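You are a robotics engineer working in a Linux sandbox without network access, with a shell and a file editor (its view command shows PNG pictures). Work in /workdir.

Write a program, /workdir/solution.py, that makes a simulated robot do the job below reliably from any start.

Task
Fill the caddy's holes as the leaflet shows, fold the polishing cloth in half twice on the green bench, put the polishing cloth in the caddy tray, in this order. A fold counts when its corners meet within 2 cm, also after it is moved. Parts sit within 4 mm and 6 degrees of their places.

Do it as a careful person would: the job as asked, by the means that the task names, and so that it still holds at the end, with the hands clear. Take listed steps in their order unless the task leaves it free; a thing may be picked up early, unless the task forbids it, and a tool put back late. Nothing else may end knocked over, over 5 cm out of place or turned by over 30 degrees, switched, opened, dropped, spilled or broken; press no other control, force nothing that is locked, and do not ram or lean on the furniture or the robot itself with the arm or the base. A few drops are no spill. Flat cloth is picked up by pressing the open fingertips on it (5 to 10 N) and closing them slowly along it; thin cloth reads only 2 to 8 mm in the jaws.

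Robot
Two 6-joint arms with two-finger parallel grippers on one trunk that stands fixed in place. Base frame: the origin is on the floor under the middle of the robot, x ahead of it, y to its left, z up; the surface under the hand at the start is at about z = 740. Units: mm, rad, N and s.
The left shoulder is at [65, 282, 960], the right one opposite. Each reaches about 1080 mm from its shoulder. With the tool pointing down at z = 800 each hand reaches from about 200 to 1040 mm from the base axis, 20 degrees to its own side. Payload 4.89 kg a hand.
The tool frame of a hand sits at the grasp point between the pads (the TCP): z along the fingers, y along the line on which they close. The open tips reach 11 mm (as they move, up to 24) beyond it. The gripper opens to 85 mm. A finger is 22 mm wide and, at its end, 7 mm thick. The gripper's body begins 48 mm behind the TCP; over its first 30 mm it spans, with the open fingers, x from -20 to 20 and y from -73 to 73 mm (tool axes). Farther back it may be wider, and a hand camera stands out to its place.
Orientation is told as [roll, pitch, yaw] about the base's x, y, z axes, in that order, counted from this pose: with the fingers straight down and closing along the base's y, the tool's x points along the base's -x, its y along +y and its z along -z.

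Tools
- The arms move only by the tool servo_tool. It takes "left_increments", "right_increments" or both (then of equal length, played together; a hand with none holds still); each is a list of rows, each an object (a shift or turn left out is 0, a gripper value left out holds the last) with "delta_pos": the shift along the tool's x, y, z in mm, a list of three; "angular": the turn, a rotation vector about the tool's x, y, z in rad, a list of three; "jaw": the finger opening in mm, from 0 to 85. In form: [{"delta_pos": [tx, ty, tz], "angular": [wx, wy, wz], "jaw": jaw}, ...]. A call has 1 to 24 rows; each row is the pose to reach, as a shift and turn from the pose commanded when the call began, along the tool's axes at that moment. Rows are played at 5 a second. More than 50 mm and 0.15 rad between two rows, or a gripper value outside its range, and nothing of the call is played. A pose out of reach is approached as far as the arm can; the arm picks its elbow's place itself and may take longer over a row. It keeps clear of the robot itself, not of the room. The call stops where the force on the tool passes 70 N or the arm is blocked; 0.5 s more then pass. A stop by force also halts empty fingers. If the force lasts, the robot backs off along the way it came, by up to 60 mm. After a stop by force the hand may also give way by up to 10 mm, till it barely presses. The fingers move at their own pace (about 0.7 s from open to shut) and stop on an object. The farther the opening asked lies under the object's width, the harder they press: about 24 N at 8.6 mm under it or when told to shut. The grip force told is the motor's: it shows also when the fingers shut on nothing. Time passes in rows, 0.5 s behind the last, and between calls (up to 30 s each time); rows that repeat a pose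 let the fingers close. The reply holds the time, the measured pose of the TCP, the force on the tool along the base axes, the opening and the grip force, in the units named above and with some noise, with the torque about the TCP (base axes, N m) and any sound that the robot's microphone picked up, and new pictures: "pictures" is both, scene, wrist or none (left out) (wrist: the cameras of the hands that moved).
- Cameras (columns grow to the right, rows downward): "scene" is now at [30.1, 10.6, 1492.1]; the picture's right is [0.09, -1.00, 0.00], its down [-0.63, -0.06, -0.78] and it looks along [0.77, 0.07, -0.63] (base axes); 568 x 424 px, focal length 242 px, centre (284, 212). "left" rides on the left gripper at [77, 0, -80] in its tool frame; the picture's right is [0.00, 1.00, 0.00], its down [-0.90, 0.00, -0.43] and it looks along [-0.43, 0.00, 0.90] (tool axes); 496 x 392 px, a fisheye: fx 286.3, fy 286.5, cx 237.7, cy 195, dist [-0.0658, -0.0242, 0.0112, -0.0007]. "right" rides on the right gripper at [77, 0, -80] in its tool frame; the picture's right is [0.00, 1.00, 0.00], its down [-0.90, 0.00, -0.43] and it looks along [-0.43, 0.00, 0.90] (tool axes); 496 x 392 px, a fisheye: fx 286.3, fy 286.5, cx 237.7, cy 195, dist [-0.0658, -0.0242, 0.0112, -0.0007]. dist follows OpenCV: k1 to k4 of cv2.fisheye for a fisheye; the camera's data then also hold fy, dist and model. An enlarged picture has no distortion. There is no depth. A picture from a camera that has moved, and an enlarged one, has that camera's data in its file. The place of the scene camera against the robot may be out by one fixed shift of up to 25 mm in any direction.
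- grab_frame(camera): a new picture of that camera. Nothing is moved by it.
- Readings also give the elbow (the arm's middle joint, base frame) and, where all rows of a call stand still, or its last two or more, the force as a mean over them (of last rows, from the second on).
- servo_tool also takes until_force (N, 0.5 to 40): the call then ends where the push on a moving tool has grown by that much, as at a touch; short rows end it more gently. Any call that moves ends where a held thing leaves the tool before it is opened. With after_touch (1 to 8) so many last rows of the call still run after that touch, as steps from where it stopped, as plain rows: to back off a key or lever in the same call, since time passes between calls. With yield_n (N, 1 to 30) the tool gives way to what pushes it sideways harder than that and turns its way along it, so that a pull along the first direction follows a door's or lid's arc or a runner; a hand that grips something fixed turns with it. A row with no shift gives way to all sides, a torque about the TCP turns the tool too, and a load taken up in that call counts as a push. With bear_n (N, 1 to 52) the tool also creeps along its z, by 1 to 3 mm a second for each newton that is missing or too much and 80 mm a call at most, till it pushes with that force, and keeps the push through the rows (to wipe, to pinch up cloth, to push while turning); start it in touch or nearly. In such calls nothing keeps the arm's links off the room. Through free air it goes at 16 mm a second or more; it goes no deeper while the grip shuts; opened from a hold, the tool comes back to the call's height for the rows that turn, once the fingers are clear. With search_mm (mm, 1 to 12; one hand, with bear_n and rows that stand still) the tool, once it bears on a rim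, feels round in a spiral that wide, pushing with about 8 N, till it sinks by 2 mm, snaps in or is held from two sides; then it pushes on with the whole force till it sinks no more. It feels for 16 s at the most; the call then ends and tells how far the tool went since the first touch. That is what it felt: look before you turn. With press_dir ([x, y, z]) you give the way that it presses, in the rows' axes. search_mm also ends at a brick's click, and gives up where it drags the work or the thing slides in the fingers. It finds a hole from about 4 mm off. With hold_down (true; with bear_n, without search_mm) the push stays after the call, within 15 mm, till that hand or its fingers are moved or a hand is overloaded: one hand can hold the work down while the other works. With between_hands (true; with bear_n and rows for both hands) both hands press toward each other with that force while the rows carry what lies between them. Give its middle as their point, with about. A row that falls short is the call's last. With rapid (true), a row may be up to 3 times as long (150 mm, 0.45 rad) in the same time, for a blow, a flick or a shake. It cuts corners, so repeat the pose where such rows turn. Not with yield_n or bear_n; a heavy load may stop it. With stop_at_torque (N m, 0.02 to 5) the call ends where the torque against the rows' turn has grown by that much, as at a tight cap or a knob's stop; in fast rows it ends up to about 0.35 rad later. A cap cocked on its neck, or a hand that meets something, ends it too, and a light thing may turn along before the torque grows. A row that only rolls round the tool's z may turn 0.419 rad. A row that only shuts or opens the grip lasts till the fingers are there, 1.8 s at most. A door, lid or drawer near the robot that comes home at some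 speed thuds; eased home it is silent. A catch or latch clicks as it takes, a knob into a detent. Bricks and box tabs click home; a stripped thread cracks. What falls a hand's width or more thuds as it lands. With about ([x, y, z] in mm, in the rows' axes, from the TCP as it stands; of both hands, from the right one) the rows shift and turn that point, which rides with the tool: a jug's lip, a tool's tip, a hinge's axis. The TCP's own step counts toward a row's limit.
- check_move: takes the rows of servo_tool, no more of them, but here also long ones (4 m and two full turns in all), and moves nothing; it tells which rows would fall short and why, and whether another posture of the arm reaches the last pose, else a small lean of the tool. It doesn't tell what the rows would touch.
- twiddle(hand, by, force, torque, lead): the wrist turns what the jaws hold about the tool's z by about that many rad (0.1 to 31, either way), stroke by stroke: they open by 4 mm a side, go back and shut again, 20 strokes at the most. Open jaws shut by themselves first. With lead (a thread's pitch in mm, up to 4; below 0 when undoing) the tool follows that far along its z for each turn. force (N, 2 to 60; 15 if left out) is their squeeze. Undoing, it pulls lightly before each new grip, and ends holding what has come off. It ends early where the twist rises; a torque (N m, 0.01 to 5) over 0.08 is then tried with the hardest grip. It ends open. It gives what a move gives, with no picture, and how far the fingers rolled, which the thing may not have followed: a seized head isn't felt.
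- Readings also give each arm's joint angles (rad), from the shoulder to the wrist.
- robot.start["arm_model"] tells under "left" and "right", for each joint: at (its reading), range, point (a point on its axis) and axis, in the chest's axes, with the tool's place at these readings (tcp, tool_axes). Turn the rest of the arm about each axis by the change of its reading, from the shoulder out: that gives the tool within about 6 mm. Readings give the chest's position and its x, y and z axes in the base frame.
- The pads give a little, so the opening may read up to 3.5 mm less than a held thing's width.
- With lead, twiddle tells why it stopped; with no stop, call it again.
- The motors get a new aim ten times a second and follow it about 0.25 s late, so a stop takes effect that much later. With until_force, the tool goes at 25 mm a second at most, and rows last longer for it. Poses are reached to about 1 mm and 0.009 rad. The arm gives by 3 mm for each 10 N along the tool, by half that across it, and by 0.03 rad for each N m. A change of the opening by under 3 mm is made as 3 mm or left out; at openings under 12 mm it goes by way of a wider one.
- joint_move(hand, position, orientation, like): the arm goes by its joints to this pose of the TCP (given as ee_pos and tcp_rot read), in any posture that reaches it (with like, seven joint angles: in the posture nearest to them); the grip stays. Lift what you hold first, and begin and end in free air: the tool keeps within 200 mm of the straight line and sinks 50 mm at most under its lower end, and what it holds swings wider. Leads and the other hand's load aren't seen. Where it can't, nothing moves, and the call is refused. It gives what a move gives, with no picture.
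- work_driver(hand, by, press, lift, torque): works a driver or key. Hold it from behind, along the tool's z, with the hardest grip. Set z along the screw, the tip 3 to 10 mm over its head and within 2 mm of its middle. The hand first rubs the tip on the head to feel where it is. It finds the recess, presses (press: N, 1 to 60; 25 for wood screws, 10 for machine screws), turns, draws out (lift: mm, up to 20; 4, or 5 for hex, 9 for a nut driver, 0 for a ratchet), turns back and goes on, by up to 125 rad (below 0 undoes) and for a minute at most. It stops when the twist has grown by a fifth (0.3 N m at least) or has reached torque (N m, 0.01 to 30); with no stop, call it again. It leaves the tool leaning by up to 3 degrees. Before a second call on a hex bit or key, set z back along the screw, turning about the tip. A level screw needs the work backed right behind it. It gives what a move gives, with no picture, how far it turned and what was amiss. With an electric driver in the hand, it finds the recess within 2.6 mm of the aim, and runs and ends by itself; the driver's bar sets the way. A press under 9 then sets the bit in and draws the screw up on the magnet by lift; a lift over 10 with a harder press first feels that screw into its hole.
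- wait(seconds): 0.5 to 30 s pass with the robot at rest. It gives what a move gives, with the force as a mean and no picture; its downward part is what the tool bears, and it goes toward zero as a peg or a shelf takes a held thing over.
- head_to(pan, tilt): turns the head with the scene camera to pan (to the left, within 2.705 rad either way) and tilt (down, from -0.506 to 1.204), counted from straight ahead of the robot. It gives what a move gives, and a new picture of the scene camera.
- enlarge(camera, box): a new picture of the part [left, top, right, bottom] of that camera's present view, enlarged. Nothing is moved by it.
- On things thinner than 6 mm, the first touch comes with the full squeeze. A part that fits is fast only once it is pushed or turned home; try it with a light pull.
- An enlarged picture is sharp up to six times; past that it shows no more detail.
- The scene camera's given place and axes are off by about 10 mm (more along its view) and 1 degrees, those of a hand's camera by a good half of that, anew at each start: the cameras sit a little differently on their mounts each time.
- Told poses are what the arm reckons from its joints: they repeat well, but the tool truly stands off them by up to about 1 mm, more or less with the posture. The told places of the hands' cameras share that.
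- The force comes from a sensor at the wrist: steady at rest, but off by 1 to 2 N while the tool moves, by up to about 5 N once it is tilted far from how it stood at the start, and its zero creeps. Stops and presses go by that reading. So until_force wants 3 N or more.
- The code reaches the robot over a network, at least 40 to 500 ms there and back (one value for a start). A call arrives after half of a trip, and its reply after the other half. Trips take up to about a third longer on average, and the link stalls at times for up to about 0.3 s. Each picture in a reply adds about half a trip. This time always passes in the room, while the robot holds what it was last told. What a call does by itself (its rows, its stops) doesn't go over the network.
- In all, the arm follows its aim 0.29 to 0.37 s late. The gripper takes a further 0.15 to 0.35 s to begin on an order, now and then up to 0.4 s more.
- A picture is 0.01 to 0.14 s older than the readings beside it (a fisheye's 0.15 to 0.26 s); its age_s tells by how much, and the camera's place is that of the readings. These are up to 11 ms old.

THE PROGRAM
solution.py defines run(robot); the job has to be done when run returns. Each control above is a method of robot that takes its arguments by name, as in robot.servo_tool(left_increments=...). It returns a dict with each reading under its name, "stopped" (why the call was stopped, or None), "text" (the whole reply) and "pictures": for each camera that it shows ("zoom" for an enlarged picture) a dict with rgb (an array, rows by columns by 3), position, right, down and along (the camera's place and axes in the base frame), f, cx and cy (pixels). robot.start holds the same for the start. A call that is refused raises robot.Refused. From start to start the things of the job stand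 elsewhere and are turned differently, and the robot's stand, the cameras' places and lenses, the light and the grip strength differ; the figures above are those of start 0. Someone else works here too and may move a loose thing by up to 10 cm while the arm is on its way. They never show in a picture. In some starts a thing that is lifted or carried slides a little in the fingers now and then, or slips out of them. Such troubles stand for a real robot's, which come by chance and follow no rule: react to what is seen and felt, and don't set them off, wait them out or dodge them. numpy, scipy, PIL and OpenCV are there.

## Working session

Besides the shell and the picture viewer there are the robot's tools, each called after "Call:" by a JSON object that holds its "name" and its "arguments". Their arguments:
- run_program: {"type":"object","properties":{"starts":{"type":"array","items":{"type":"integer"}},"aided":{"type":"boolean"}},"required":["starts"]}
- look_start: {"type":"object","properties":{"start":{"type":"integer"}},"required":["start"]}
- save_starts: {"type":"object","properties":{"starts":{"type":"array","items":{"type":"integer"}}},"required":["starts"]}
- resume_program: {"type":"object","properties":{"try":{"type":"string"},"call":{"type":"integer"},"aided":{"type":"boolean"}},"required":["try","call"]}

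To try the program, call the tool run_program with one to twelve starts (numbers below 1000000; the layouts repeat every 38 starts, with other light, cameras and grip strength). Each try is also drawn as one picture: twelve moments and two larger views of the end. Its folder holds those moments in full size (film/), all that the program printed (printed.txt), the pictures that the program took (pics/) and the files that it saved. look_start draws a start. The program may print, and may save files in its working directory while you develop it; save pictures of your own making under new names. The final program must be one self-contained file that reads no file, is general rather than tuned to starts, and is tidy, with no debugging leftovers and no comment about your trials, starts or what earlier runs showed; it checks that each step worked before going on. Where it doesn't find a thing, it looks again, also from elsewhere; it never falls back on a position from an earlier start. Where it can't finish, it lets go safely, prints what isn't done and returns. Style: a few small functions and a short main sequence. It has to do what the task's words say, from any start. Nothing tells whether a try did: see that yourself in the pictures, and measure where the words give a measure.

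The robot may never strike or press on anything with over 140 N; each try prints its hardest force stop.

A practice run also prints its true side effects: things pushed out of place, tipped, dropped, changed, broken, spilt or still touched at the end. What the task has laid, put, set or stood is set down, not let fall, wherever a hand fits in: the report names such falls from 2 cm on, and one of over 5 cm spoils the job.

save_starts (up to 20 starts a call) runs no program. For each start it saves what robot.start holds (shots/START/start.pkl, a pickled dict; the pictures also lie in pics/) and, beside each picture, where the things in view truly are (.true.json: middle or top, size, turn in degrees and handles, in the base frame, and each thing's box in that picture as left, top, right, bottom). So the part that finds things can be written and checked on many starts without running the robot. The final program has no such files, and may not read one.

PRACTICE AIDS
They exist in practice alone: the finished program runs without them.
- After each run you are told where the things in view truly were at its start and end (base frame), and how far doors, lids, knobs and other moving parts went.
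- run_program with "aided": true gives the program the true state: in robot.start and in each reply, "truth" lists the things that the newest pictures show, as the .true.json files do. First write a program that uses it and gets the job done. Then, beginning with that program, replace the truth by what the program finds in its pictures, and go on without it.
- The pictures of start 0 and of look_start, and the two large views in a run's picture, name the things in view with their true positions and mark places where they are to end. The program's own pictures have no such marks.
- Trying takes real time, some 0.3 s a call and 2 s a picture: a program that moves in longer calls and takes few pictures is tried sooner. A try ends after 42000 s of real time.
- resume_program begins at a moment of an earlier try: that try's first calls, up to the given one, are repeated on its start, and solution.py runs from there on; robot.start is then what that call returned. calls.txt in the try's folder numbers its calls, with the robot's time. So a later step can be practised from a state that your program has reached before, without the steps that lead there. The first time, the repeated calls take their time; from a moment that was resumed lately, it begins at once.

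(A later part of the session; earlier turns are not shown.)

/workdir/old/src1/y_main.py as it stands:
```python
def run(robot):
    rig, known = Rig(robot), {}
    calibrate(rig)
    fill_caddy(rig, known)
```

```bash
cd /workdir && cat src/f_parts.py src/y_main.py src/z_dev.py
```

```text
# ---------------------------------------------------------------- surveying the bench

MAP, MAP_CELLS, MAP_CELL = np.array([800.0, 0.0, BENCH]), 140, 5.0
MAP_POINTS = MAP + np.dstack([*np.mgrid[-MAP_CELLS:MAP_CELLS + 1, -MAP_CELLS:MAP_CELLS + 1],
                              np.zeros((2 * MAP_CELLS + 1,) * 2)]) * MAP_CELL
LOOKOUTS = ((720, 220, 1200), (800, 150, 1060), (760, 430, 1100), (600, 160, 1080))
FOUND = 0.62  # the least fit of a thing that is really there

Scene = namedtuple("Scene", "places seated bare cloth")


def colours(plan, least=0.32):
    """Masks of the bare bench and of yellow. The bench's own colour is the reference for both."""
    red, green, blue = np.moveaxis(np.log(cv2.GaussianBlur(plan, None, 0.7) + np.float32(8)), 2, 0)
    lit = plan.max(2) > 45
    greenness, yellowness = green - red, green - blue
    bench = lit & (greenness > np.percentile(greenness[lit], 92) - 0.12)
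    greenness, yellowness = (c - np.median(c[bench]) for c in (greenness, yellowness))
    return lit & (greenness > -0.17) & (np.abs(yellowness) < 0.2), lit & (yellowness > least) & (greenness < -0.2)


def tidy(mask, size):
    """The mask without gaps and specks under this size."""
    kernel = np.ones((size, size), np.uint8)
    closed = cv2.morphologyEx(mask.astype(np.uint8), cv2.MORPH_CLOSE, kernel)
    return cv2.morphologyEx(closed, cv2.MORPH_OPEN, kernel)


def hole(part, caddy):
    return Pose(caddy.at((part.hole, RACK, FLOOR)), caddy.R)


def fallen_stances(part):
    """The ways in which a part may lie on its side, with its middle over the origin."""
    size = np.vstack([points for points, _ in part.shape]).max(0)
    stances = [Pose(np.array([-size[2] / 2, 0, size[0]]), turn(np.pi / 2, (0, 1, 0))),
               Pose(np.array([0, size[2] / 2, size[1]]), turn(np.pi / 2, (1, 0, 0)))]
    return stances if part.period else stances[:1]


def find(views, thing, last):
    """A thing's pose on the bench, or None. It is first sought where it was last seen."""
    def attempts():
        if last is not None:
            yield best_fit(refine(view, thing, last, (3, 1.5)) for view in views)
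        yield best_fit(search(view, thing, view.eye + (150, 0, 0), 260) for view in views)
        if thing is not CADDY:
            yield best_fit(search(view, thing, view.eye + (150, 0, 0), 260, fallen_stances(thing))
                           for view in views)
    return next((pose for fit, pose in attempts() if fit > FOUND), None)


def is_seated(views, part, caddy, last):
    """Whether a part shows in its hole. A poorer sight will do if it was felt to go in there."""
    place = hole(part, caddy)
    showing = [(np.maximum(points, (-np.inf, -np.inf, RIM - FLOOR)), colour) for points, colour in part.shape]
    fit, pose = best_fit(match(view, showing, place, 12, 1.5, ground) for view in views for ground in (WOOD, GREEN))
    felt = last is not None and norm(last.p - place.p) < 15
    return fit > (0.45 if felt else 0.58) and norm(pose.p - place.p) < 7


def survey(rig, known, wanted):
    """Looks over the bench, from further places if need be, till the caddy and the wanted parts are found."""
    places, seated, masks = {}, set(), []
    for x, y, z in LOOKOUTS:
        rig.move({hand: [tool((x, side * y, z))] for hand, side in SIDE.items()}, jaw=85)
        views = rig.views(HANDS)
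        masks += [colours(view.plan(MAP, MAP_CELLS, MAP_CELL)) for view in views]
        for thing in (CADDY, *PARTS):
            if thing.name in places:
                continue
            last = known.get(thing.name)
            if CADDY.name in places and is_seated(views, thing, places[CADDY.name], last):
                seated.add(thing.name)
                places[thing.name] = hole(thing, places[CADDY.name])
            elif (pose := find(views, thing, last)) is not None:
                places[thing.name] = pose
        if all(thing.name in places for thing in (CADDY, *wanted)):
            known.update(places)
            bare, yellow = np.any(masks, 0)
            return Scene(places, seated, tidy(bare, 3), tidy(yellow & ~bare, 3))
    raise Trouble("not found: " + ", ".join(t.name for t in (CADDY, *wanted) if t.name not in places))


# ---------------------------------------------------------------- planning a part's move

Grasp = namedtuple("Grasp", "pose width cost")  # the pose is the hand's, in the part's frame
Plan = namedtuple("Plan", "cost hand grasp source target")


def joined(outer, inner):
    return Pose(outer.at(inner.p), outer.R @ inner.R)


def relative(outer, pose):
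    return Pose(outer.local(pose.p), outer.R.T @ pose.R)


def skin(thing):
    """Points all over a thing."""
    if thing is CADDY:
        return np.array([(x, y, RIM) for x in range(-110, 111, 10) for y in range(-150, 151, 10)
                         if abs(x) > 100 or not -145 < y < 65])
    rims = [np.split(points, 2) if np.ptp(points[:, 2]) else (points, np.roll(points, 1, 0))
            for points, _ in thing.shape]
    return np.vstack([np.linspace(a, b, 4)[:, ::len(a) // 12 or 1].reshape(-1, 3) for a, b in rims])


def obstacles(scene, but=None):
    """Points on the cloth, the caddy and the parts."""
    heap = MAP_POINTS[::3, ::3][scene.cloth[::3, ::3] > 0] + 30 * UP
    if but is not None:
        heap = heap[norm(heap - scene.places[but.name].p, axis=1) > 60]
    return np.vstack([heap] + [scene.places[thing.name].at(skin(thing)) for thing in (CADDY, *PARTS)
                               if thing is not but and thing.name in scene.places])


def grasps(part, pose):
    """Ways to hold a part: leaning helps the reach, and lets a fallen part be stood up."""
    sides = [(0, part.width)] + ([(np.pi / 2, 36)] if part.period else [])
    leans = (0, -10, 10, -20, 20, -30, 30, -40, 40) if upright(pose) else (-45, 45, -60, 60, -35, 35)
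    for (yaw, width), lean in itertools.product(sides, leans):
        for back in (0,) if upright(pose) else (0, 8, 17):
            hand = tool((0, 0, part.grip * (1 if upright(pose) else 0.75)), yaw, np.radians(lean))
            yield Grasp(Pose(hand.at((0, 0, -back)), hand.R), width, abs(lean) / 4 + back / 2)


def best_stance(hand, part, pose, grasp, jaw, points):
    """Of a part's like-looking poses, the one at which this grasp suits the arm best: (cost, pose)."""
    options = [(np.inf, pose)]
    for angle in np.arange(0, 2 * np.pi, part.period or (np.pi / 12 if upright(pose) else np.pi)):
        stance = Pose(pose.p, pose.R @ turn(angle))
        held = joined(stance, grasp.pose)
        if held.R[2, 2] < -0.45 and abs(held.R[2, 1]) < 0.1 and reaches(hand, held.shifted(70 * UP)):
            centres, radii = body(hand, held, jaw)
            gap = min(clearance(hand, held, jaw, points), 4 * (centres[:, 2] - radii - BENCH).min())
            options.append((2 * twist(hand, held) ** 2 + max(14 - gap, 0) + 20 * max(1 - gap, 0), stance))
    return min(options, key=lambda option: option[0])


def relay_spot(scene, part):
    """A bare place that both hands reach, where a part can be stood and taken up afresh."""
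    own = norm(MAP_POINTS - scene.places[part.name].p, axis=2) < 45
    room = cv2.distanceTransform(scene.bare | own, cv2.DIST_L2, 5) * MAP_CELL
    far = np.hypot(MAP_POINTS[..., 0] - 60, np.abs(MAP_POINTS[..., 1]) + 420)
    merit = np.minimum(room, 85) - 0.5 * np.maximum(far - 870, 0) - 0.02 * np.abs(far - 800)
    return MAP_POINTS[np.unravel_index(merit.argmax(), merit.shape)]


def plan_move(scene, part, target, into_hole):
    """The cheapest way for either hand to take the part to the target."""
    points, source, plans = obstacles(scene, part), scene.places[part.name], []
    for hand, grasp in itertools.product(HANDS, grasps(part, source)):
        if into_hole and (grasp.width != part.width or grasp.cost > 5):
            continue
        take, start = best_stance(hand, part, source, grasp, min(grasp.width + 24, 85), points)
        put, end = best_stance(hand, part, target, grasp, grasp.width + 10, points) if take < np.inf else (0, None)
        plans.append(Plan(take + put + grasp.cost, hand, grasp, start, end))
    return min(plans, key=lambda plan: plan.cost, default=Plan(np.inf, *[None] * 4))


# ---------------------------------------------------------------- moving a part

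def highest(hand, pose, z):
    """The pose raised towards z, as far as the arm reaches."""
    while pose.p[2] < z and reaches(hand, pose.shifted(5 * UP)):
        pose = pose.shifted(5 * UP)
    return pose


def sight(rig, hand, part, pose):
    """The part's pose from close by."""
    fit, pose = refine(rig.view(hand), part, pose, (3, 1))
    if fit < 0.45:
        raise Trouble(f"the {part.name} is not where it was")
    return pose


def pick(rig, part, plan):
    """Closes the hand on the part and gives the part's pose in the hand's frame."""
    hand, grasp = plan.hand, plan.grasp
    approach(rig, {hand: highest(hand, joined(plan.source, grasp.pose), BENCH + 155)})
    pose = sight(rig, hand, part, plan.source)
    rig.move({hand: [joined(pose, grasp.pose).shifted(65 * UP)]}, jaw=min(grasp.width + 24, 85))
    pose = sight(rig, hand, part, pose)
    held = joined(pose, grasp.pose)
    if rig.move({hand: [held.shifted(60 * UP), held]}, 10, until_force=6):
        raise Trouble(f"the hand met something on its way down to the {part.name}")
    view = rig.view(hand)
    if view.eye[2] > pose.at(skin(part))[:, 2].max() + 25:
        fit, closer = refine(view, part, pose, (1.5, 0.6))
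        LOG('closer',fit,closer.p-pose.p)
        pose = closer if fit > 0.45 else pose
        rig.move({hand: [joined(pose, grasp.pose)]})
    rig.jaws([hand], [grasp.width + 8, grasp.width + 3, grasp.width - 2, grasp.width - 12])
    if abs(rig.width(hand) + 1 - grasp.width) > 4:
        raise Trouble(f"the {part.name} is not in the jaws")
    inside = relative(rig.pose(hand), pose)
    squared = turn(-heading((inside.R @ grasp.pose.R)[:, 0])) if part.period else np.eye(3)
    return Pose(inside.p * (1, 0, 1), squared @ inside.R)  # the jaws centre it and square it up


def holding(target, inside):
    """The hand's pose that puts a held part at the target."""
    R = target.R @ inside.R.T
    return Pose(target.p - R @ inside.p, R)


def carry(rig, scene, part, plan, inside, goal):
    """Takes the held part over to the goal, no higher than what is in the way requires."""
    hand, points = plan.hand, obstacles(scene, part)
    start, end = rig.pose(hand), holding(goal, inside)
    way = np.linspace(start.p, end.p, 30)
    near = norm(points[:, None, :2] - way[:, :2], axis=2).min(1)
    top = max(points[near < 60, 2].max(initial=BENCH), points[near < 115, 2].max(initial=BENCH) - 60)
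    z = max(top + part.grip + 16, end.p[2])
    over = [highest(hand, pose, z) for pose in (start, end)]
    rig.move({hand: [over[0]]}, 20)
    rig.move({hand: [over[1], end]}, 35)
    if abs(rig.width(hand) + 1 - plan.grasp.width) > 4:
        raise Trouble(f"the {part.name} has slipped from the jaws")


def let_go(rig, hand, width):
    rig.jaws([hand], [width + 3, min(width + 12, 85)])
    rig.move({hand: [highest(hand, rig.pose(hand), BENCH + 165)]}, 25)


def lower(rig, hand, seat):
    """Lowers the held part gently towards its seat. Gives how far short of that it comes to rest."""
    rig.move({hand: [seat.shifted(z * UP) for z in (31, 30)]}, 10)
    rig.move({hand: [seat.shifted(29 * UP)]})
    rig.move({hand: [seat.shifted(-4 * UP)]}, 2, until_force=4)
    LOG('depth',rig.pose(hand).p-seat.p)
    return rig.pose(hand).p[2] - seat.p[2]


def insert(rig, scene, plan, inside):
    """Lines the held part up with its hole and feels it in. Tells whether it stands on the hole's floor."""
    hand, caddy = plan.hand, scene.places[CADDY.name]
    in_caddy = relative(caddy, plan.target)
    for off in ((0, 0), (0, 0), (2.5, 0), (-2.5, 0), (0, 1.5), (0, -1.5), (5, 0), (-5, 0), None):
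        fit, caddy = refine(rig.view(hand), CADDY, caddy, (2, 0.7))
        LOG('caddy fit',fit,caddy.p,np.degrees(heading(caddy.R[:,0])))
        if fit < 0.2:
            break
        seat = holding(joined(caddy, in_caddy), inside)
        seat = seat.shifted(xyz(seat.R[:, :2] @ (off or (0, 0))))
        short = lower(rig, hand, seat)
        on_rim = short > 19
        if short > 2 and (off is None or not on_rim):
            rig.rows({hand: [{}] * 8}, bear_n=8, press_dir=(-UP @ seat.R).tolist(), **({"search_mm": 4} if on_rim else {}))
            LOG('searched',rig.pose(hand).p-seat.p)
        if rig.pose(hand).p[2] < seat.p[2] + 8:  # it may have slid in the jaws
            return True
        rig.rise([hand], seat.p[2] + 36 - rig.pose(hand).p[2], 10)
    return False


def move_part(rig, scene, part):
    """Puts the part in its hole or, if no hand can do that in one go, on a place in between.
    Gives its new pose."""
    plan = plan_move(scene, part, hole(part, scene.places[CADDY.name]), True)
    direct = plan.cost < 60
    if not direct:
        spot = relay_spot(scene, part)
        plan = min((plan_move(scene, part, Pose(spot, turn(yaw)), False)
                    for yaw in np.arange(0, part.period + 1e-6, np.pi / 4)), key=lambda plan: plan.cost)
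    LOG('plan',part.name,direct,plan.cost,plan.hand,plan.grasp.cost,plan.source.p,plan.target and plan.target.p)
    if plan.cost == np.inf:
        raise Trouble(f"the {part.name} is out of reach")
    inside = pick(rig, part, plan)
    carry(rig, scene, part, plan, inside, plan.target.shifted((36 if direct else 14) * UP))
    if direct and not insert(rig, scene, plan, inside):
        direct, plan = False, plan._replace(target=plan.source)
        carry(rig, scene, part, plan, inside, plan.target.shifted(14 * UP))
    if not direct:
        rig.move({plan.hand: [holding(plan.target.shifted(-10 * UP), inside)]}, 2, until_force=4)
    let_go(rig, plan.hand, plan.grasp.width)
    return plan.target


def withdraw(rig):
    """Sets down whatever the hands hold and lifts them clear."""
    for hand in HANDS:
        if rig.now[hand + "_gripper_force"] > 5 and rig.width(hand) > 1:
            here = rig.pose(hand)
            rig.move({hand: [Pose(xyz(here.p, BENCH + 20), here.R)]}, 4, until_force=4)
        let_go(rig, hand, min(rig.width(hand) + 3, 82))


def fill_caddy(rig, known):
    for _ in range(6 * len(PARTS)):
        scene = survey(rig, known, PARTS)
        left = [part for part in PARTS if part.name not in scene.seated]
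        if not left:
            return scene
        try:
            known[left[0].name] = move_part(rig, scene, left[0])
        except Trouble as trouble:
            print(f"Trying again: {trouble}")
            withdraw(rig)
    raise Trouble(f"the {left[0].name} is not in its hole")


def run(robot):
    rig, known = Rig(robot), {}
    try:
        calibrate(rig)
        fill_caddy(rig, known)
        pack_cloth(rig, known)
    except Trouble as trouble:
        print(f"Not done: {trouble}")
    rig.move(aside(rig))
import time as _time, pickle as _pickle, builtins as _b, traceback as _tb
np.set_printoptions(precision=1,suppress=True,linewidth=200)
_log=open('log.txt','w')
def LOG(*a):
    _b.print(*[round(float(x),2) if isinstance(x,(float,np.floating)) else x for x in a],file=_log,flush=True)
def print(*a):
    LOG('PRINT',*a)
TRUTH={}
class _Spy:
    def __init__(s,robot):
        s._r=robot;s.start=robot.start;s.Refused=robot.Refused;s.n=0;s.t0=_time.time();s.last={}
        s.see(robot.start)
    def see(s,r):
        for t in r.get('truth') or []:
            TRUTH[t['name']]=t
            if 'centre' not in t: continue
            if 'own_corners' in t:
                d=(np.array(t['own_corners']).astype(int).tolist(),t['lies_open'],t['top_z'])
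            else: d=(t['centre'],t.get('yaw'),t.get('tilt'))
            if s.last.get(t['name'])!=d: LOG('      TRUE',t['name'],*d)
            s.last[t['name']]=d
    def __getattr__(s,name):
        def f(**k):
            try: r=getattr(s._r,name)(**k)
            except s.Refused as e:
                LOG('REFUSED',name,e);raise
            s.n+=1
            hs=[h for h in HANDS if h+'_increments' in k]
            o={a:b for a,b in k.items() if 'increments' not in a and a!='press_dir'}
            extra=[l for l in r['text'].split('\n') if not l.startswith(('left_','right_','chest','head','time_s','left joints','right joints','truth')) and 'has an f' not in l]
            LOG(f"  #{s.n} {name[:5]} t={r.get('time_s')}/{_time.time()-s.t0:.0f}",*[f"{h[0].upper()}{len(k[h+'_increments'])} {r[h+'_ee_pos']} {np.degrees(r[h+'_tcp_rot']).round().astype(int)} F{r[h+'_wrist_force']} w{r[h+'_grip_width']} g{r[h+'_gripper_force']:.0f}".replace(', ',' ') for h in hs],o or '',*[e.replace('the force on the tool changed by as much as was asked','touch').replace("; the commanded pose now lies on the row's line, as far along as the tool got",'')[:230] for e in extra])
            s.see(r)
            return r
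        return f
_run=run
def run(robot):
    spy=_SC['spy']=_Spy(robot)
    try: _run(spy)
    except Exception: LOG('CRASH',_tb.format_exc());_b.print('CRASH',_tb.format_exc()[-70:])
    _b.print('real',round(_time.time()-spy.t0))
_fit_mounts=fit_mounts
def fit_mounts(shots):
    r=_fit_mounts(shots);LOG('mounts',r);_pickle.dump(r[0],open('mounts.pkl','wb'));return r
_SC={}
def ZOOM(rig,P,half=250):
    if 'c' not in _SC: _SC['c']=View(rig.call('grab_frame',camera='scene')['pictures']['scene'])
    c=_SC['c'];P=np.array(P,float);u,v=c.pixels(P);r=half*c.picture['f']/((P-c.eye)@c.axes[2])
    im=rig.call('enlarge',camera='scene',box=[int(max(0,u-r*1.33)),int(max(0,v-r)),int(min(568,u+r*1.33)),int(min(424,v+r))])['pictures']['zoom']['rgb']
    cv2.imwrite(f'my_{rig.robot.n:04d}z.jpg',im[...,::-1])
_sheet_in=sheet_in
def sheet_in(view,centre,*a):
    _SC['v']=view,centre;return _sheet_in(view,centre,*a)
def _mark(view,c,N,cell,corners):
    im=view.plan(c,N,cell)[::-1,::-1,::-1].copy()
    px=lambda p:(int(N-(p[1]-c[1])/cell),int(N-(p[0]-c[0])/cell))
    for k in corners:
        cv2.line(im,px(k.p),px(k.p-20*cell*k.inward),(255,255,255),2);cv2.putText(im,f'{k.doubt:.0f}',px(k.p+cell*(-24*k.inward+(-6,10,0))),0,0.7,(255,255,255),2)
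    t=TRUTH.get('polishing cloth')
    if t:
        for i,p in enumerate(t['own_corners']): cv2.circle(im,px(p),3,(0,0,255),-1);cv2.putText(im,str(i),px(np.array(p)+0.15*(c-p)),0,0.7,(0,0,200),2)
    return im
def SHEET(rig,sheet):
    view,centre=_SC['v'];c=xyz((sheet.outline.min(0)+sheet.outline.max(0))/2,centre[2]);N=260
    im=_mark(view,c,N,1.0,[k for k in sheet.corners if k.doubt<95])
    cv2.putText(im,f'{sheet.cover:.2f}',(5,N*2-72),0,0.8,(255,255,255),2)
    cv2.imwrite(f'my_{rig.robot.n:04d}s.jpg',im[65:-65])
    LOG('SHEET',sheet.cover,*[f'({k.p[0]:.0f},{k.p[1]:.0f}) d{k.doubt:.0f}' for k in sheet.corners if k.doubt<95])
def CLOSE(point,near):
    view=_SC['v'][0]
    _SC['k']=_SC.get('k',0)+1
    cv2.imwrite(f'my_{_SC["spy"].n:04d}_{_SC["k"]:02d}c.jpg',_mark(view,xyz(point,742),160,0.4,near)[40:-40])
    t=TRUTH.get('polishing cloth')
    LOG('CLOSE',point[:2],*[f'({k.p[0]:.0f},{k.p[1]:.0f}) d{k.doubt:.0f} off{np.sort(norm((np.array(t["own_corners"])-k.p)[:,:2],axis=1))[:2].round() if t else 0}' for k in near])
```

```bash
cd /workdir && cat src/a_head.py src/b_models.py src/c_view.py src/e_rig.py src/d_calib.py
```

```text
"""Packs the polishing kit: four parts go into the caddy's holes, then the cloth is spread,
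folded twice and laid in the tray. Lengths are in mm, angles in rad, in the base frame."""
import itertools
from collections import namedtuple

import cv2
import numpy as np
from scipy.ndimage import gaussian_filter1d
from scipy.optimize import least_squares
from scipy.spatial.transform import Rotation

BENCH = 740.0
HANDS = ("left", "right")
SIDE = {"left": 1, "right": -1}
UP = np.array([0.0, 0.0, 1.0])
norm = np.linalg.norm


class Trouble(Exception):
    """A step did not work."""


# ---------------------------------------------------------------- geometry

class Pose(namedtuple("Pose", "p R")):
    """A position and a rotation matrix."""

    def at(self, points):
        return np.asarray(points, float) @ self.R.T + self.p

    def local(self, points):
        return (points - self.p) @ self.R

    def shifted(self, by):
        return Pose(self.p + by, self.R)


def turn(angle, axis=UP):
    return Rotation.from_rotvec(angle * np.asarray(axis, float)).as_matrix()


def xyz(point, z=0.0):
    return np.array([point[0], point[1], z], float)


def unit(v):
    return v / (norm(v, axis=-1, keepdims=True) + 1e-9)


def heading(v):
    return np.arctan2(v[1], v[0])


def wrap(angle):
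    return (angle + np.pi) % (2 * np.pi) - np.pi


def tool(point, yaw=0.0, pitch=0.0):
    """A hand's pose. With no yaw and pitch the fingers point down and close along y."""
    return Pose(np.array(point, float), turn(yaw) @ turn(np.pi + pitch, (0, 1, 0)))


# ---------------------------------------------------------------- what the things look like
# A shape is a list of convex pieces, each with its colour; its origin is the middle of its foot.

GREEN, WOOD = (70, 110, 85), (205, 175, 140)


def ring(radius, z, x=0.0, y=0.0):
    a = np.linspace(0, 2 * np.pi, 48, endpoint=False)
    return np.c_[x + radius * np.cos(a), y + radius * np.sin(a), np.full(len(a), z)]


def oblong(length, width, z, x=0.0, y=0.0):
    return np.array([[x + i * length / 2, y + j * width / 2, z]
                     for i, j in ((-1, -1), (1, -1), (1, 1), (-1, 1))])


def lathe(*bands):
    """A round shape from bands (lower z, its radius, upper z, its radius, colour)."""
    return [(np.r_[ring(r0, z0), ring(r1, z1)], colour) for z0, r0, z1, r1, colour in bands]


def caddy_shape():
    """The outer box, the tray's floor, the rims, the rack and the rack's four holes."""
    shade = (120, 95, 68)
    pieces = [(np.r_[oblong(220, 303, 0), oblong(220, 303, RIM)], shade),
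              (oblong(204, 209, FLOOR, y=TRAY[1]), (175, 155, 115)),
              (oblong(220, 8, RIM, y=-147.5), WOOD), (oblong(220, 86, RIM, y=RACK), WOOD)]
    pieces += [(oblong(8, 303, RIM, x), WOOD) for x in (-106, 106)]
    pieces += [(ring(radius, RIM, x, RACK), shade) for radius, x in ((23, -79), (15, -31), (28, 24))]
    return pieces + [(oblong(38, 72, RIM, 83, RACK), shade)]


RIM, FLOOR, RACK, TRAY = 28.0, 6.0, 108.5, (0.0, -39.0, 6.0)

# period: the turn after which a thing looks the same again (0 if it is round); width: between
# the jaws; grip: the height at which it is held; hole: its place along the caddy's rack.
Thing = namedtuple("Thing", "name period width grip hole shape")
CADDY = Thing("caddy", 2 * np.pi, None, None, None, caddy_shape())
PARTS = (  # in the leaflet's order
    Thing("shellac bottle", 0, 44, 76, -79, lathe(
        (0, 22, 28, 22, (50, 75, 45)), (28, 22, 67.5, 22, (200, 195, 175)),
        (67.5, 22, 75, 22, (85, 50, 22)), (75, 22, 90, 10, (100, 55, 20)),
        (100.5, 12.5, 116, 12.5, (35, 35, 38)))),
    Thing("oil dropper", 0, 28, 62, -31, lathe(
        (0, 14, 61.5, 14, (180, 185, 185)), (61.5, 14, 72, 8, (190, 195, 195)),
        (71.5, 8.5, 83.5, 8.5, (150, 35, 35)), (83.5, 3.5, 102, 2, (140, 28, 28)))),
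    Thing("beeswax jar", 0, 56, 50, 24, lathe(
        (0, 27, 11.5, 27, (140, 150, 140)), (11.5, 27, 41.5, 27, (28, 65, 45)),
        (41.5, 28, 52.5, 28, (100, 85, 25)), (52.5, 28, 54, 26.5, (165, 125, 35)))),
    Thing("cork block", np.pi, 70, 43, 83, [
        (np.r_[oblong(36, 70, 0), oblong(36, 70, 45)], (135, 90, 52)),
        (oblong(36, 70, 45), (195, 140, 88))]),
)


# ---------------------------------------------------------------- pictures

class View:
    """A picture and its camera, whose pose is corrected by a shift and a turn of its mount."""

    def __init__(self, picture, mount=np.zeros(6)):
        self.picture, self.rgb = picture, picture["rgb"]
        told = np.array([picture["right"], picture["down"], picture["along"]])
        self.eye = picture["position"] + mount[:3] @ told
        self.axes = turn(1.0, mount[3:]) @ told

    def pixels(self, points):
        x, y, z = np.moveaxis((points - self.eye) @ self.axes.T, -1, 0)
        lens = self.picture
        if lens.get("model") == "fisheye":
            r = np.hypot(x, y) + 1e-9
            angle = np.arctan2(r, z)
            scale = angle * np.polyval([*lens["dist"][::-1], 1], angle ** 2) / r
        else:
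            scale = 1 / np.maximum(z, 1.0)
        return np.stack([lens["cx"] + lens["f"] * x * scale,
                         lens["cy"] + lens.get("fy", lens["f"]) * y * scale], -1)

    def plan(self, centre, cells, cell, image=None):
        """The picture cast onto the level plane around centre; rows run along x, columns along y."""
        image = self.rgb if image is None else image
        coarser = cell * self.picture["f"] / norm(centre - self.eye)
        if coarser > 1.3:
            image = cv2.GaussianBlur(image, None, 0.4 * coarser)
        x, y = np.mgrid[-cells:cells + 1, -cells:cells + 1] * cell
        where = self.pixels(centre + np.dstack([x, y, 0 * x])).astype(np.float32)
        return cv2.remap(image, where, None, cv2.INTER_LINEAR)

    def cast(self, points, z):
        """Where the lines of sight through the points meet the level z."""
        rays = points - self.eye
        return self.eye + rays * (z - self.eye[2]) / np.minimum(rays[..., 2:], -1.0)


def draw(view, shape, pose, centre, cell, ground):
    """What View.plan would show around centre if the shape stood at this pose."""
    pieces = [(view.cast(pose.at(points), centre[2]) - centre, colour) for points, colour in shape]
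    if (view.eye - centre) @ pose.R[:, 2] < 0:
        pieces.reverse()
    cells = int(min(max(np.abs(points).max() for points, _ in pieces) / cell, 400)) + 6
    size = 2 * cells + 1
    image = np.full((3 * size, 3 * size, 3), ground, np.uint8)
    for points, colour in pieces:
        corners = np.round(((points[:, 1::-1] / cell + cells) * 3 + 1) * 16).astype(np.int32)
        cv2.fillConvexPoly(image, cv2.convexHull(corners), colour, shift=4)
    return cv2.resize(image, (size, size), interpolation=cv2.INTER_AREA)


def edges(image):
    """Colour gradients, about 1 long at any clear edge whatever the light."""
    level = cv2.GaussianBlur(np.log(image.astype(np.float32) + 15), None, 1.0)
    level -= 0.6 * level.mean(2, keepdims=True)
    slopes = [cv2.Sobel(level, -1, i, 1 - i, scale=0.125) for i in (0, 1)]
    size = np.sqrt((slopes[0] ** 2 + slopes[1] ** 2).sum(2, keepdims=True) + 0.04 ** 2)
    return [slope / size for slope in slopes]


def summit(before, best, after):
    """The offset of a parabola's top from the middle one of three values."""
    return np.clip(0.5 * (after - before) / max(2 * best - before - after, 1e-6), -1, 1)


def match(view, shape, pose, reach, cell, ground=GREEN):
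    """Slides the shape by up to reach to where its edges fit best: (fit from 0 to 1, pose)."""
    centre = pose.at(np.mean([points.mean(0) for points, _ in shape], 0) * UP)
    model = edges(draw(view, shape, pose, centre, cell, ground))
    steps = int(reach / cell) + 1
    seen = edges(view.plan(centre, len(model[0]) // 2 + steps, cell))
    shown = view.plan(centre, len(model[0]) // 2, cell, np.ones(view.rgb.shape[:2], np.float32))
    weight = np.square(model).sum((0, 3))
    fit = sum(cv2.matchTemplate(a, b, cv2.TM_CCORR) for a, b in zip(seen, model))
    fit /= max((weight * shown).sum(), 0.6 * weight.sum())
    i, j = np.add(np.unravel_index(fit[1:-1, 1:-1].argmax(), (2 * steps - 1,) * 2), 1)
    best = np.array([i + summit(*fit[i - 1:i + 2, j]), j + summit(*fit[i, j - 1:j + 2])])
    return float(fit[i, j]), pose.shifted(xyz((best - steps) * cell))


def best_fit(fits):
    return max(fits, key=lambda fit: fit[0])


def spun(pose, angle, axis=UP, pivot=(0, 0, 0)):
    """The pose turned about one of its own points."""
    R = turn(angle, axis) @ pose.R
    return Pose(pose.at(pivot) - R @ pivot, R)


def upright(pose):
    return pose.R[2, 2] > 0.9


def refine(view, thing, pose, cells, ground=GREEN):
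    """Fits place and turn on ever finer grids: (fit, pose)."""
    points = np.vstack([points for points, _ in thing.shape])
    middle = (0, 0, points[:, 2].max() / 2)
    for cell in cells:
        if thing.period or not upright(pose):
            step = 1.5 * cell / norm(points - middle, axis=1).max()
            fits = [match(view, thing.shape, spun(pose, k * step, UP, middle), 4 * cell, cell, ground)
                    for k in range(-2, 3)]
            k = 1 + int(np.argmax([fit for fit, _ in fits[1:-1]]))
            rest = summit(*[fit for fit, _ in fits[k - 1:k + 2]])
            pose = spun(fits[k][1], rest * step, UP, middle)
        fit, pose = match(view, thing.shape, pose, 4 * cell, cell, ground)
    return fit, pose


def search(view, thing, centre, reach, stances=(Pose(np.zeros(3), np.eye(3)),)):
    """The best fit of a thing that rests on the bench within reach of centre: (fit, pose)."""
    cell, tile, step = (7, 300, 6) if thing is CADDY else (3, 130, 15)
    count = round(reach / tile)
    fits = []
    for i, j in itertools.product(range(-count, count + 1), repeat=2):
        spot = xyz(centre, BENCH) + (i * tile, j * tile, 0)
        for stance in stances:
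            period = thing.period if upright(stance) else thing.period or 2 * np.pi
            for yaw in np.arange(0, period + 1e-6, np.radians(step)):
                pose = Pose(spot + turn(yaw) @ stance.p, turn(yaw) @ stance.R)
                fits.append(match(view, thing.shape, pose, tile / 2 + cell, cell))
    fits.sort(key=lambda fit: -fit[0])
    return best_fit(refine(view, thing, pose, (cell, cell / 2)) for _, pose in fits[:6])


# ---------------------------------------------------------------- the arms

def arm_plane(hand, pose):
    """The heading of the plane in which the arm lies, how far the arm is stretched (at most 817)
    and the way from the wrist to the joint before it."""
    wrist = pose.at((0, 0, -242)) - (60, 420 * SIDE[hand], 960)
    azimuth = heading(wrist) + SIDE[hand] * np.arcsin(134 / max(norm(wrist[:2]), 134))
    lateral = turn(azimuth)[:, 1]
    link = -100 * unit(np.cross(pose.R[:, 2], lateral))
    return azimuth, norm(wrist + link + 134 * SIDE[hand] * lateral), link


def angles(hand, pose):
    """Roll, pitch and yaw of a hand; the yaw is the one that the wrist gets to without winding up."""
    roll, pitch, yaw = Rotation.from_matrix(pose.R @ tool(UP).R.T).as_euler("xyz")
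    azimuth = arm_plane(hand, pose)[0]
    return np.array([roll, pitch, azimuth + wrap(yaw - azimuth)])


def twist(hand, pose):
    """How far the wrist is turned from its middle."""
    return abs(wrap(heading(-pose.R[:, 0]) - arm_plane(hand, pose)[0]))


def cramped(hand, pose):
    """Whether the wrist is so near to its shoulder that the arm would meet the trunk."""
    return norm(pose.at((0, 0, -242))[:2] - (60, 420 * SIDE[hand])) < 295


def reaches(hand, pose):
    return arm_plane(hand, pose)[1] < 803 and twist(hand, pose) < 2.7 and not cramped(hand, pose)


def leaned(hand, pose):
    """The pose, leant about the fingertips as little as the arm's reach requires."""
    axis = turn(arm_plane(hand, pose)[0])[:, 1] * (1 if cramped(hand, pose) else -1)
    for lean in np.arange(0, 0.9, 0.03):
        leant = spun(pose, lean, axis, (0, 0, tips(0))).shifted(11 * np.sin(lean) * UP)
        if arm_plane(hand, leant)[1] < 803 and not cramped(hand, leant):
            break
    return leant


def tips(jaw):
    """How far the fingertips reach beyond the TCP."""
    return 24 - 13 * (jaw / 85) ** 3


def body(hand, pose, jaw):
    """A hand with its camera and wrist, taken as a few balls: (centres, radii)."""
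    end = tips(jaw)
    balls = np.array([(0, 0, -242, 56), (0, 0, -242, 54), (0, 0, -170, 45), (0, 0, -115, 42), (0, 0, -72, 24),
                      (86, 0, -98, 34)]
                     + [(x, side * y, z, r) for side in (-1, 1) for x, y, z, r in (
                         (-6, jaw / 2 + 4, end - 5, 5), (6, jaw / 2 + 4, end - 5, 5),
                         (0, jaw / 2 + 9, end - 25, 12), (0, jaw / 2 + 16, end - 50, 18), (0, 48, -66, 22))])
    centres = pose.at(balls[:, :3])
    centres[0] += arm_plane(hand, pose)[2]
    return centres, balls[:, 3]


def clearance(hand, pose, jaw, points):
    """The least gap between a hand and the points."""
    centres, radii = body(hand, pose, jaw)
    return (norm(centres[:, None] - points, axis=2).min(1) - radii).min()


def apart(poses, jaw):
    """The least gap between the two hands."""
    (a, radii), (b, _) = (body(hand, poses[hand], jaw) for hand in HANDS)
    return (norm(a[:, None] - b, axis=2) - radii - radii[:, None]).min()


class Rig:
    """The robot, with its latest readings."""

    def __init__(self, robot):
        self.robot, self.now = robot, dict(robot.start)
        self.mounts = {hand: np.zeros(6) for hand in HANDS}
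        self.grips = {}

    def call(self, control, **arguments):
        try:
            reply = getattr(self.robot, control)(**arguments)
        except self.robot.Refused as refusal:
            raise Trouble(f"the robot refused: {refusal}") from refusal
        self.now.update(reply)
        return reply

    def pose(self, hand):
        R = Rotation.from_euler("xyz", self.now[hand + "_tcp_rot"]).as_matrix()
        return Pose(np.array(self.now[hand + "_ee_pos"], float), R @ tool(UP).R)

    def poses(self):
        return {hand: self.pose(hand) for hand in HANDS}

    def width(self, hand):
        return self.now[hand + "_grip_width"]

    def rows(self, rows, **options):
        return self.call("servo_tool", **{hand + "_increments": rows[hand] for hand in rows}, **options)

    def jaws(self, hands, openings, **options):
        self.rows({hand: [{"jaw": float(w)} for w in openings] for hand in hands}, **options)

    def move(self, routes, step=45, jaw=None, **options):
        """Takes the hands in step through their lists of poses. Tells whether a touch ended the move."""
        bases = {hand: self.pose(hand) for hand in routes}
        stops = np.array([[np.r_[pose.p, angles(hand, pose)] for pose in [bases[hand], *route]]
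                          for hand, route in routes.items()]).swapaxes(0, 1)
        path = []
        for a, b in zip(stops, stops[1:]):
            count = max(norm((b - a)[:, :3], axis=1).max() / step, np.abs(b - a)[:, 3:].sum(1).max() / 0.14)
            path += list(np.linspace(a, b, int(count) + 2)[1:])
        for first in range(0, len(path), 24):
            rows = {}
            for k, (hand, base) in enumerate(bases.items()):
                poses = [Pose(q[k, :3], Rotation.from_euler("xyz", q[k, 3:]).as_matrix() @ tool(UP).R)
                         for q in path[first:first + 24]]
                rows[hand] = [{"delta_pos": base.local(pose.p).tolist(),
                               "angular": Rotation.from_matrix(base.R.T @ pose.R).as_rotvec().tolist(),
                               **({} if jaw is None else {"jaw": float(jaw)})} for pose in poses]
                bases[hand] = poses[-1]
            stopped = self.rows(rows, **options)["stopped"]
            if stopped and "until_force" in options:
                return True
            if stopped:
                raise Trouble(stopped)
        return False

    def rise(self, hands, by, step=30):
        self.move({hand: [self.pose(hand).shifted(by * UP)] for hand in hands}, step)

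    def views(self, hands):
        """Pictures from these hands' cameras, taken once they are at rest."""
        pictures = self.rows({hand: [{}] for hand in hands}, pictures="wrist")["pictures"]
        return [View(pictures[hand], self.mounts[hand]) for hand in hands]

    def view(self, hand):
        return self.views([hand])[0]


def parked(hand):
    return tool((540, 520 * SIDE[hand], 1120))


def approach(rig, poses, jaw=85):
    """Brings open hands down to these poses from above; a hand that has none gets out of the way."""
    routes = {hand: [parked(hand)] * 2 for hand in HANDS}
    for hand, pose in poses.items():
        here = rig.pose(hand).p
        above = pose.shifted(0.25 * (here - pose.p))
        routes[hand] = [Pose(xyz(above.p, max(above.p[2], BENCH + 190)), pose.R), pose]
    rig.move(routes, jaw=jaw)


# ---------------------------------------------------------------- the hand cameras' mounts

def landmarks(view):
    """Small marks on and near the bench: their places, lines of sight and descriptors."""
    centre, cells, cell = view.cast(view.eye + 600 * view.axes[2] - 350 * UP, BENCH), 410, 0.8
    clear = np.zeros(view.rgb.shape[:2], np.uint8)  # of the lens's rim and of the fingers
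    clear[8:235, 40:-50] = clear[235:360, 175:325] = 1
    gray = cv2.cvtColor(view.plan(centre, cells, cell), cv2.COLOR_RGB2GRAY)
    sift = cv2.SIFT_create(nfeatures=1500, contrastThreshold=0.008, enable_precise_upscale=True)
    found = {k.pt: k.size for k in sift.detect(gray, view.plan(centre, cells, cell, clear))}
    marks, looks = sift.compute(gray, [cv2.KeyPoint(*at, size, 0) for at, size in found.items() if size < 14])
    places = np.array([centre + xyz((np.array(k.pt[::-1]) - cells) * cell) for k in marks])
    return places, unit((places - view.eye) @ view.axes.T), looks


def same_marks(a, b):
    """The lines of sight of those landmarks that two pictures share."""
    unlike = (a[2] ** 2).sum(1)[:, None] + (b[2] ** 2).sum(1) - 2 * a[2] @ b[2].T
    unlike[norm(a[0][:, None] - b[0], axis=2) > 40] = 1e9
    partner = unlike.argmin(1)
    first, second = np.partition(unlike, 1, axis=1)[:, :2].T
    sure = (first < 0.55 * second) & (first < 250 ** 2)
    sure &= unlike.argmin(0)[partner] == np.arange(len(partner))
    return zip(a[1][sure], b[1][partner[sure]])


def fit_mounts(shots):
    """The mounts that make the shots (hand, picture) agree, and how many marks then do."""
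    marks = [landmarks(View(picture)) for _, picture in shots]
    pairs = [(i, j, *rays) for i, j in itertools.combinations(range(len(shots)), 2)
             for rays in same_marks(marks[i], marks[j])]
    i, j, rays_i, rays_j = map(np.array, zip(*pairs))

    def gaps(mounts):
        """How far the two sights of each mark pass each other, and their parallax at the bench."""
        views = [View(picture, mounts.reshape(2, 6)[HANDS.index(hand)]) for hand, picture in shots]
        eyes, axes = np.array([v.eye for v in views]), np.array([v.axes for v in views])
        a, b = np.einsum("ni,nij->nj", rays_i, axes[i]), np.einsum("ni,nij->nj", rays_j, axes[j])
        gap = (eyes[i] + a * (BENCH - eyes[i, 2:]) / a[:, 2:]
               - eyes[j] - b * (BENCH - eyes[j, 2:]) / b[:, 2:])
        across = unit(np.cross(a, eyes[j] - eyes[i]) * (1, 1, 0))
        return (gap * across).sum(1), np.cross(gap, across)[:, 2]

    usual, mounts = np.tile([5, 5, 5, 0.01, 0.01, 0.01], 2), np.zeros(12)
    for scale, flat in ((4, 0), (1.5, 0), (0.6, 1)):
        def misfit(m):
            return np.r_[(np.array(gaps(m)).T * (1, flat)).ravel(), 0.3 * m / usual]
        mounts = least_squares(misfit, mounts, loss="cauchy", f_scale=scale, x_scale=usual).x
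    return dict(zip(HANDS, mounts.reshape(2, 6))), int((np.abs(gaps(mounts)[0]) < 1).sum())


def calibrate(rig):
    """Finds how the hand cameras really sit, from views of the bench out of several poses."""
    for aside in (0, 50):
        shots = []
        for x, y, z, yaw, pitch in ((720, 230, 1130, 0, 0), (740, 260, 960, 1.4, 0), (780, 230, 940, 0, 0.35),
                                    (740, 200, 960, -1.4, 0), (640, 230, 930, 0, -0.35)):
            rig.move({hand: [tool((x - aside, side * (y + aside), z), side * yaw, pitch)]
                      for hand, side in SIDE.items()}, jaw=85)
            shots += [(hand, view.picture) for hand, view in zip(HANDS, rig.views(HANDS))]
        rig.mounts, agreeing = fit_mounts(shots)
        if agreeing > 300:
            return
    raise Trouble("the hand cameras' pictures do not agree")
```

```bash
cd /workdir && cat src/x_base.py src/x1.py dev/story.py dev/inserts.py dev/folds.py zs.sh dev/pick.py; ls; ls tries | tail -20
```

```text
def own():
    return np.array(TRUTH['polishing cloth']['own_corners'],float)
def inward(C,k):
    return unit((unit(C[(k+1)%4]-C[k])+unit(C[k-1]-C[k]))*(1,1,0))
def hz(rig,h,P,half):
    c=rig.view(h);P=np.array(P,float);u,v=c.pixels(P);r=half*c.picture['f']/norm(P-c.eye)
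    im=rig.call('enlarge',camera=h,box=[int(max(0,u-r*1.33)),int(max(0,v-r)),int(min(496,u+r*1.33)),int(min(392,v+r))])['pictures']['zoom']['rgb']
    cv2.imwrite(f'my_{rig.robot.n:04d}h.jpg',im[...,::-1])
def hv(rig,hs=HANDS):
    for h,v in zip(hs,rig.views(hs)): cv2.imwrite(f'my_{rig.robot.n:04d}{h[0]}.jpg',v.rgb[110:380,60:420,::-1])
def tr(f,*a,**k):
    try: return f(*a,**k)
    except Trouble as t: LOG('TROUBLE',t)
def mounts(rig,run):
    rig.mounts=_pickle.load(open(f'/workdir/runs/{run}/mounts.pkl','rb'))
def resumed(robot,run):
    rig=Rig(robot);rig.call('wait',seconds=0.5);mounts(rig,run)
    a,b=_pickle.load(open(f'/workdir/runs/{run}/site.pkl','rb'))
    return rig,Site(a[0]-9*(run<"039"),*a[1:]),Pose(*b)
def knowing(caddy):
    return {CADDY.name:caddy,**{p.name:hole(p,caddy) for p in PARTS}}
def tipzoom(rig,h):
    im=rig.call('enlarge',camera=h,box=[158,150,318,270])['pictures']['zoom']['rgb']
    cv2.imwrite(f'my_{rig.robot.n:04d}h.jpg',im[...,::-1])
def scrape(rig,hand,point,inward,depth=22,opening=40,tilt=0.0,bear=7,pics=False):
    s=min((1,-1),key=lambda s:twist(hand,tool(point,heading(inward)-s*np.pi/2)))
    pose=tool(xyz(point+(depth-opening/2)*inward,BENCH+6+tips(opening)),heading(inward)-s*np.pi/2)
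    pose=spun(pose,tilt,np.cross(inward,UP),(0,0,tips(opening)))
    rig.move({hand:[pose.shifted(30*UP)]},20,jaw=opening)
    rig.move({hand:[pose]},5,until_force=6)
    rig.rows({hand:[{}]*5},bear_n=bear)
    for ws in ([np.arange(opening-4,11,-4.),[8,4,0,0,0,0]] if pics else [list(np.arange(opening-4,3,-4.))+[0]*4]):
        w0=rig.width(hand)
        rig.rows({hand:[{'jaw':float(w),'delta_pos':((w0-w)/2*inward@pose.R).tolist()} for w in ws]},bear_n=bear)
        if pics: tipzoom(rig,hand)
RUN='050_start0'
def run(robot):
    rig,site,caddy=resumed(robot,RUN)
    release(rig,holders(rig))
    edge=open_edge(see_cloth(rig,site,'left',own().mean(0)),site)
    stack=second_fold(rig,site,first_fold(rig,site,edge))
    stow(rig,site,caddy,stack);check_stowed(rig,site,caddy)
# story.py RUN [starts]: the cloth's story in few words
import sys,glob,re,ast,numpy as np
def pairs(C):
    C=np.array(C,float);d=lambda i,j:np.linalg.norm(C[i]-C[j]);p=lambda i,j:np.linalg.norm((C[i]-C[j])[:2])
    m=max(d(i,j) for i in range(4) for j in range(i))
    if m<70: return f'<{m:.0f}/{max(p(i,j) for i in range(4) for j in range(i)):.0f}>'
    a=min([((0,1),(2,3)),((1,2),(0,3))],key=lambda q:d(*q[0])+d(*q[1]))
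    a=sorted(a,key=lambda q:-C[q[0]][1])
    return '<'+' '.join(f'{i}{j}:{d(i,j):.0f}/{p(i,j):.0f}' for i,j in a)+'>'
for f in sorted(glob.glob(f'/workdir/runs/{sys.argv[1]}_start*/log.txt'),key=lambda f:int(f.split('start')[1].split('/')[0])):
    st=f.split('start')[1].split('/')[0]
    if sys.argv[2:] and st not in sys.argv[2:]: continue
    out=[];C=None;n=0;free=0;wait=0
    for l in open(f):
        if m:=re.match(r'  #(\d+) ',l): n=int(m[1])
        if 'TRUE polishing cloth' in l: C=ast.literal_eval(l[l.index('[['):l.index(']]')+2])
        if l.startswith('SITE'): out.append(f'\n   SITE#{n}({l.split()[1][:3]},{float(l.split()[2]):.0f})')
        if l.startswith('SHEET'): out.append('s'+l.split()[1][1:])
        if "'bear_n': 7" in l:
            h=re.search(r' ([LR])\d+ \[([^\]]*)\]',l);P=np.array(h[2].split(),float);w=float(re.search(r' w([\d.]+)',l)[1])
            d=np.linalg.norm(np.array(C)[:,:2]-P[:2],axis=1) if C else np.array([99])
            out.append(h[1]+(str(d.argmin()) if d.min()<24 else '?')+('x' if w<0.7 else f'w{w:.0f}' if w>2.2 else ''))
        if l.startswith('SPAN'): out.append('sp'+l.split()[1][:3])
        if l.startswith('FREE'): free=1
        if "'bear_n': 5" in l and free: free=0;out.append(f'FOLD#{n}'+(pairs(C) if C else ''))
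        if l.startswith('OBLONG'): out.append('ob('+','.join(x[1:] if x[0]=='0' else x for x in l.split()[1:])+')'+(pairs(C) if C else ''))
        if l.startswith('FRONT'): out.append('clamp')
        if l.startswith('TRAY'): out.append('TRAY'+re.sub(r'np.float64|[() ]','',l[4:].strip())[:18]+(pairs(C) if C else ''))
        if l.startswith('STOWED'): out.append(f'STOWED#{n}:'+l.split()[1][:3])
        if l.startswith(('PRINT','CRASH','REFUSED')): out.append(f'[#{n} '+l.strip().replace('PRINT ','').replace('Trying again: ','')[:70]+']')
        if 'out of reach,' in l: out.append(f'(reach#{n})')
        if 'thud' in l: out.append(f'(thud#{n})')
    print(st+':',*out)
import sys,glob,re
for d in sorted(glob.glob(f'/workdir/runs/{sys.argv[1]}_start*')):
    out=[];cur=None
    for l in open(d+'/log.txt'):
        w=l.replace('[',' ').replace(']',' ').split()
        if l.startswith('plan'): cur=[w[2],w[3][0],w[4],w[5][0],'lean'+w[6]];out.append(cur)
        elif l.startswith('depth'): cur.append('d'+w[3])
        elif l.startswith('searched'): cur.append('s'+w[3])
        elif l.startswith('PRINT') and cur: cur.append('!'+' '.join(w[-4:]))
        elif l.startswith('SITE'): break
    o=[' '.join(c) for c in out if len(c)>6 or c[-1][0]=='!']
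    print(d.split('start')[-1],len(out),' | '.join(o[:5]))
# folds.py RUNS: held tip against TCP and against the free corner, in the fold's frame (x ahead, y inward, z)
import sys,glob,re,ast,numpy as np
np.set_printoptions(precision=0,suppress=True,linewidth=200,formatter={'float':lambda v:f'{v:3.0f}'})
for run in sys.argv[1:]:
  for f in sorted(glob.glob(f'/workdir/runs/{run}_start*/log.txt')):
    L=open(f).read().split('\n');C=None;H={};ev=[]
    for l in L:
        if 'TRUE polishing cloth' in l:
            C=np.array(ast.literal_eval(l[l.index('[['):l.index(']]')+2]),float)+0.5
            if ev: ev[-1][2]=C
        elif m:=re.match(r'  #(\d+) ',l):
            for h in re.finditer(r' ([LR])\d+ \[([^\]]*)\] \[([^\]]*)\] F\[[^\]]*\] w([\d.]+)',l): H[h[1]]=(np.array(h[2].split(),float),np.array(h[3].split(),float),float(h[4]))
            ev.append([l,dict(H),C])
        elif l.startswith('FREE') and ev: ev[-1][0]+=' FREE'+l.split()[-1]
    armed=0
    for i,(l,H,C) in enumerate(ev):
        if ' FREE' in l and float(l.split('FREE')[-1])>200: armed=i
        if armed and i-armed<8 and H['L'][2]>14 and H['R'][2]>14 and ev[i-1][1]['L'][2]<5:
            armed=0;H0,C0=ev[i-1][1:];C1=ev[min(i+2,len(ev)-1)][2]
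            e=H0['L'][0]-H0['R'][0];e[2]=0;e/=np.linalg.norm(e);x=np.cross(e,[0,0,1]);s=''
            for h,sg in(('L',-1),('R',1)):
                M=np.array([x,sg*e,[0,0,1]]);k=np.argsort(np.linalg.norm((C0-H0[h][0])[:,:2],axis=1))[:2]
                Cb=ev[i-4][2];top,low=sorted(k,key=lambda j:-Cb[j,2])
                s+=f' {h}{top} w{H0[h][2]} injaw{M@(C0[top]-H0[h][0]+(0,0,24))} jump{M@(C1[top]-C0[top])} low{M@(C1[low]-Cb[low])} err{M@(C1[top]-C1[low])}|'
            print(f[14:17]+f[23:-8].rjust(3),l.split()[0],s)
#!/bin/bash
# compact log + pictures
K=${K:-'[sz]'} /workdir/zl.sh ${1:-6} ${2:-210} 80 ${3:-0} | grep -v -e "until_f" -e CLOSE -e FRONT | awk '/^  #/{l=$0;next} {if(l)printf "%s",substr(l,3,22); l=""; print}' | sed -E 's/ +T / /; s/,7([0-9][0-9])\]/,\1]/g; s/\],\[/ | /g; s/\[\[|\]\]//g'
# pick.py run cols height start:lo-hi ... : montage of my pictures whose call numbers lie in the ranges
import sys,glob,cv2,numpy as np,os
run,cols,H=sys.argv[1],int(sys.argv[2]),int(sys.argv[3]);W=H*4//3;rows=[]
for a in sys.argv[4:]:
    s,r=a.split(':');lo,hi=map(int,r.split('-'));ims=[]
    for f in sorted(glob.glob(f'/workdir/runs/{run}_start{s}/my_*{os.environ.get("K","")}.jpg')):
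        n=int(f.split('my_')[1][:4])
        if lo<=n<=hi:
            im=cv2.resize(cv2.imread(f),(W,H),interpolation=cv2.INTER_AREA);cv2.putText(im,f'{s}#{n}',(3,14),0,0.5,(255,255,255),1);ims.append(im)
    if not os.environ.get('PACK'): ims+=[np.zeros((H,W,3),np.uint8)]*(-len(ims)%cols)
    rows+=ims
rows+=[np.zeros((H,W,3),np.uint8)]*(-len(rows)%cols)
cv2.imwrite('/workdir/view/a.png',np.vstack([np.hstack(rows[i:i+cols]) for i in range(0,len(rows),cols)]))
__pycache__
build.sh
dev
last.sh
old
pics
runs
shots
solution.py
src
start0
view
zl.sh
zs.shls: cannot access 'tries': No such file or directory
```

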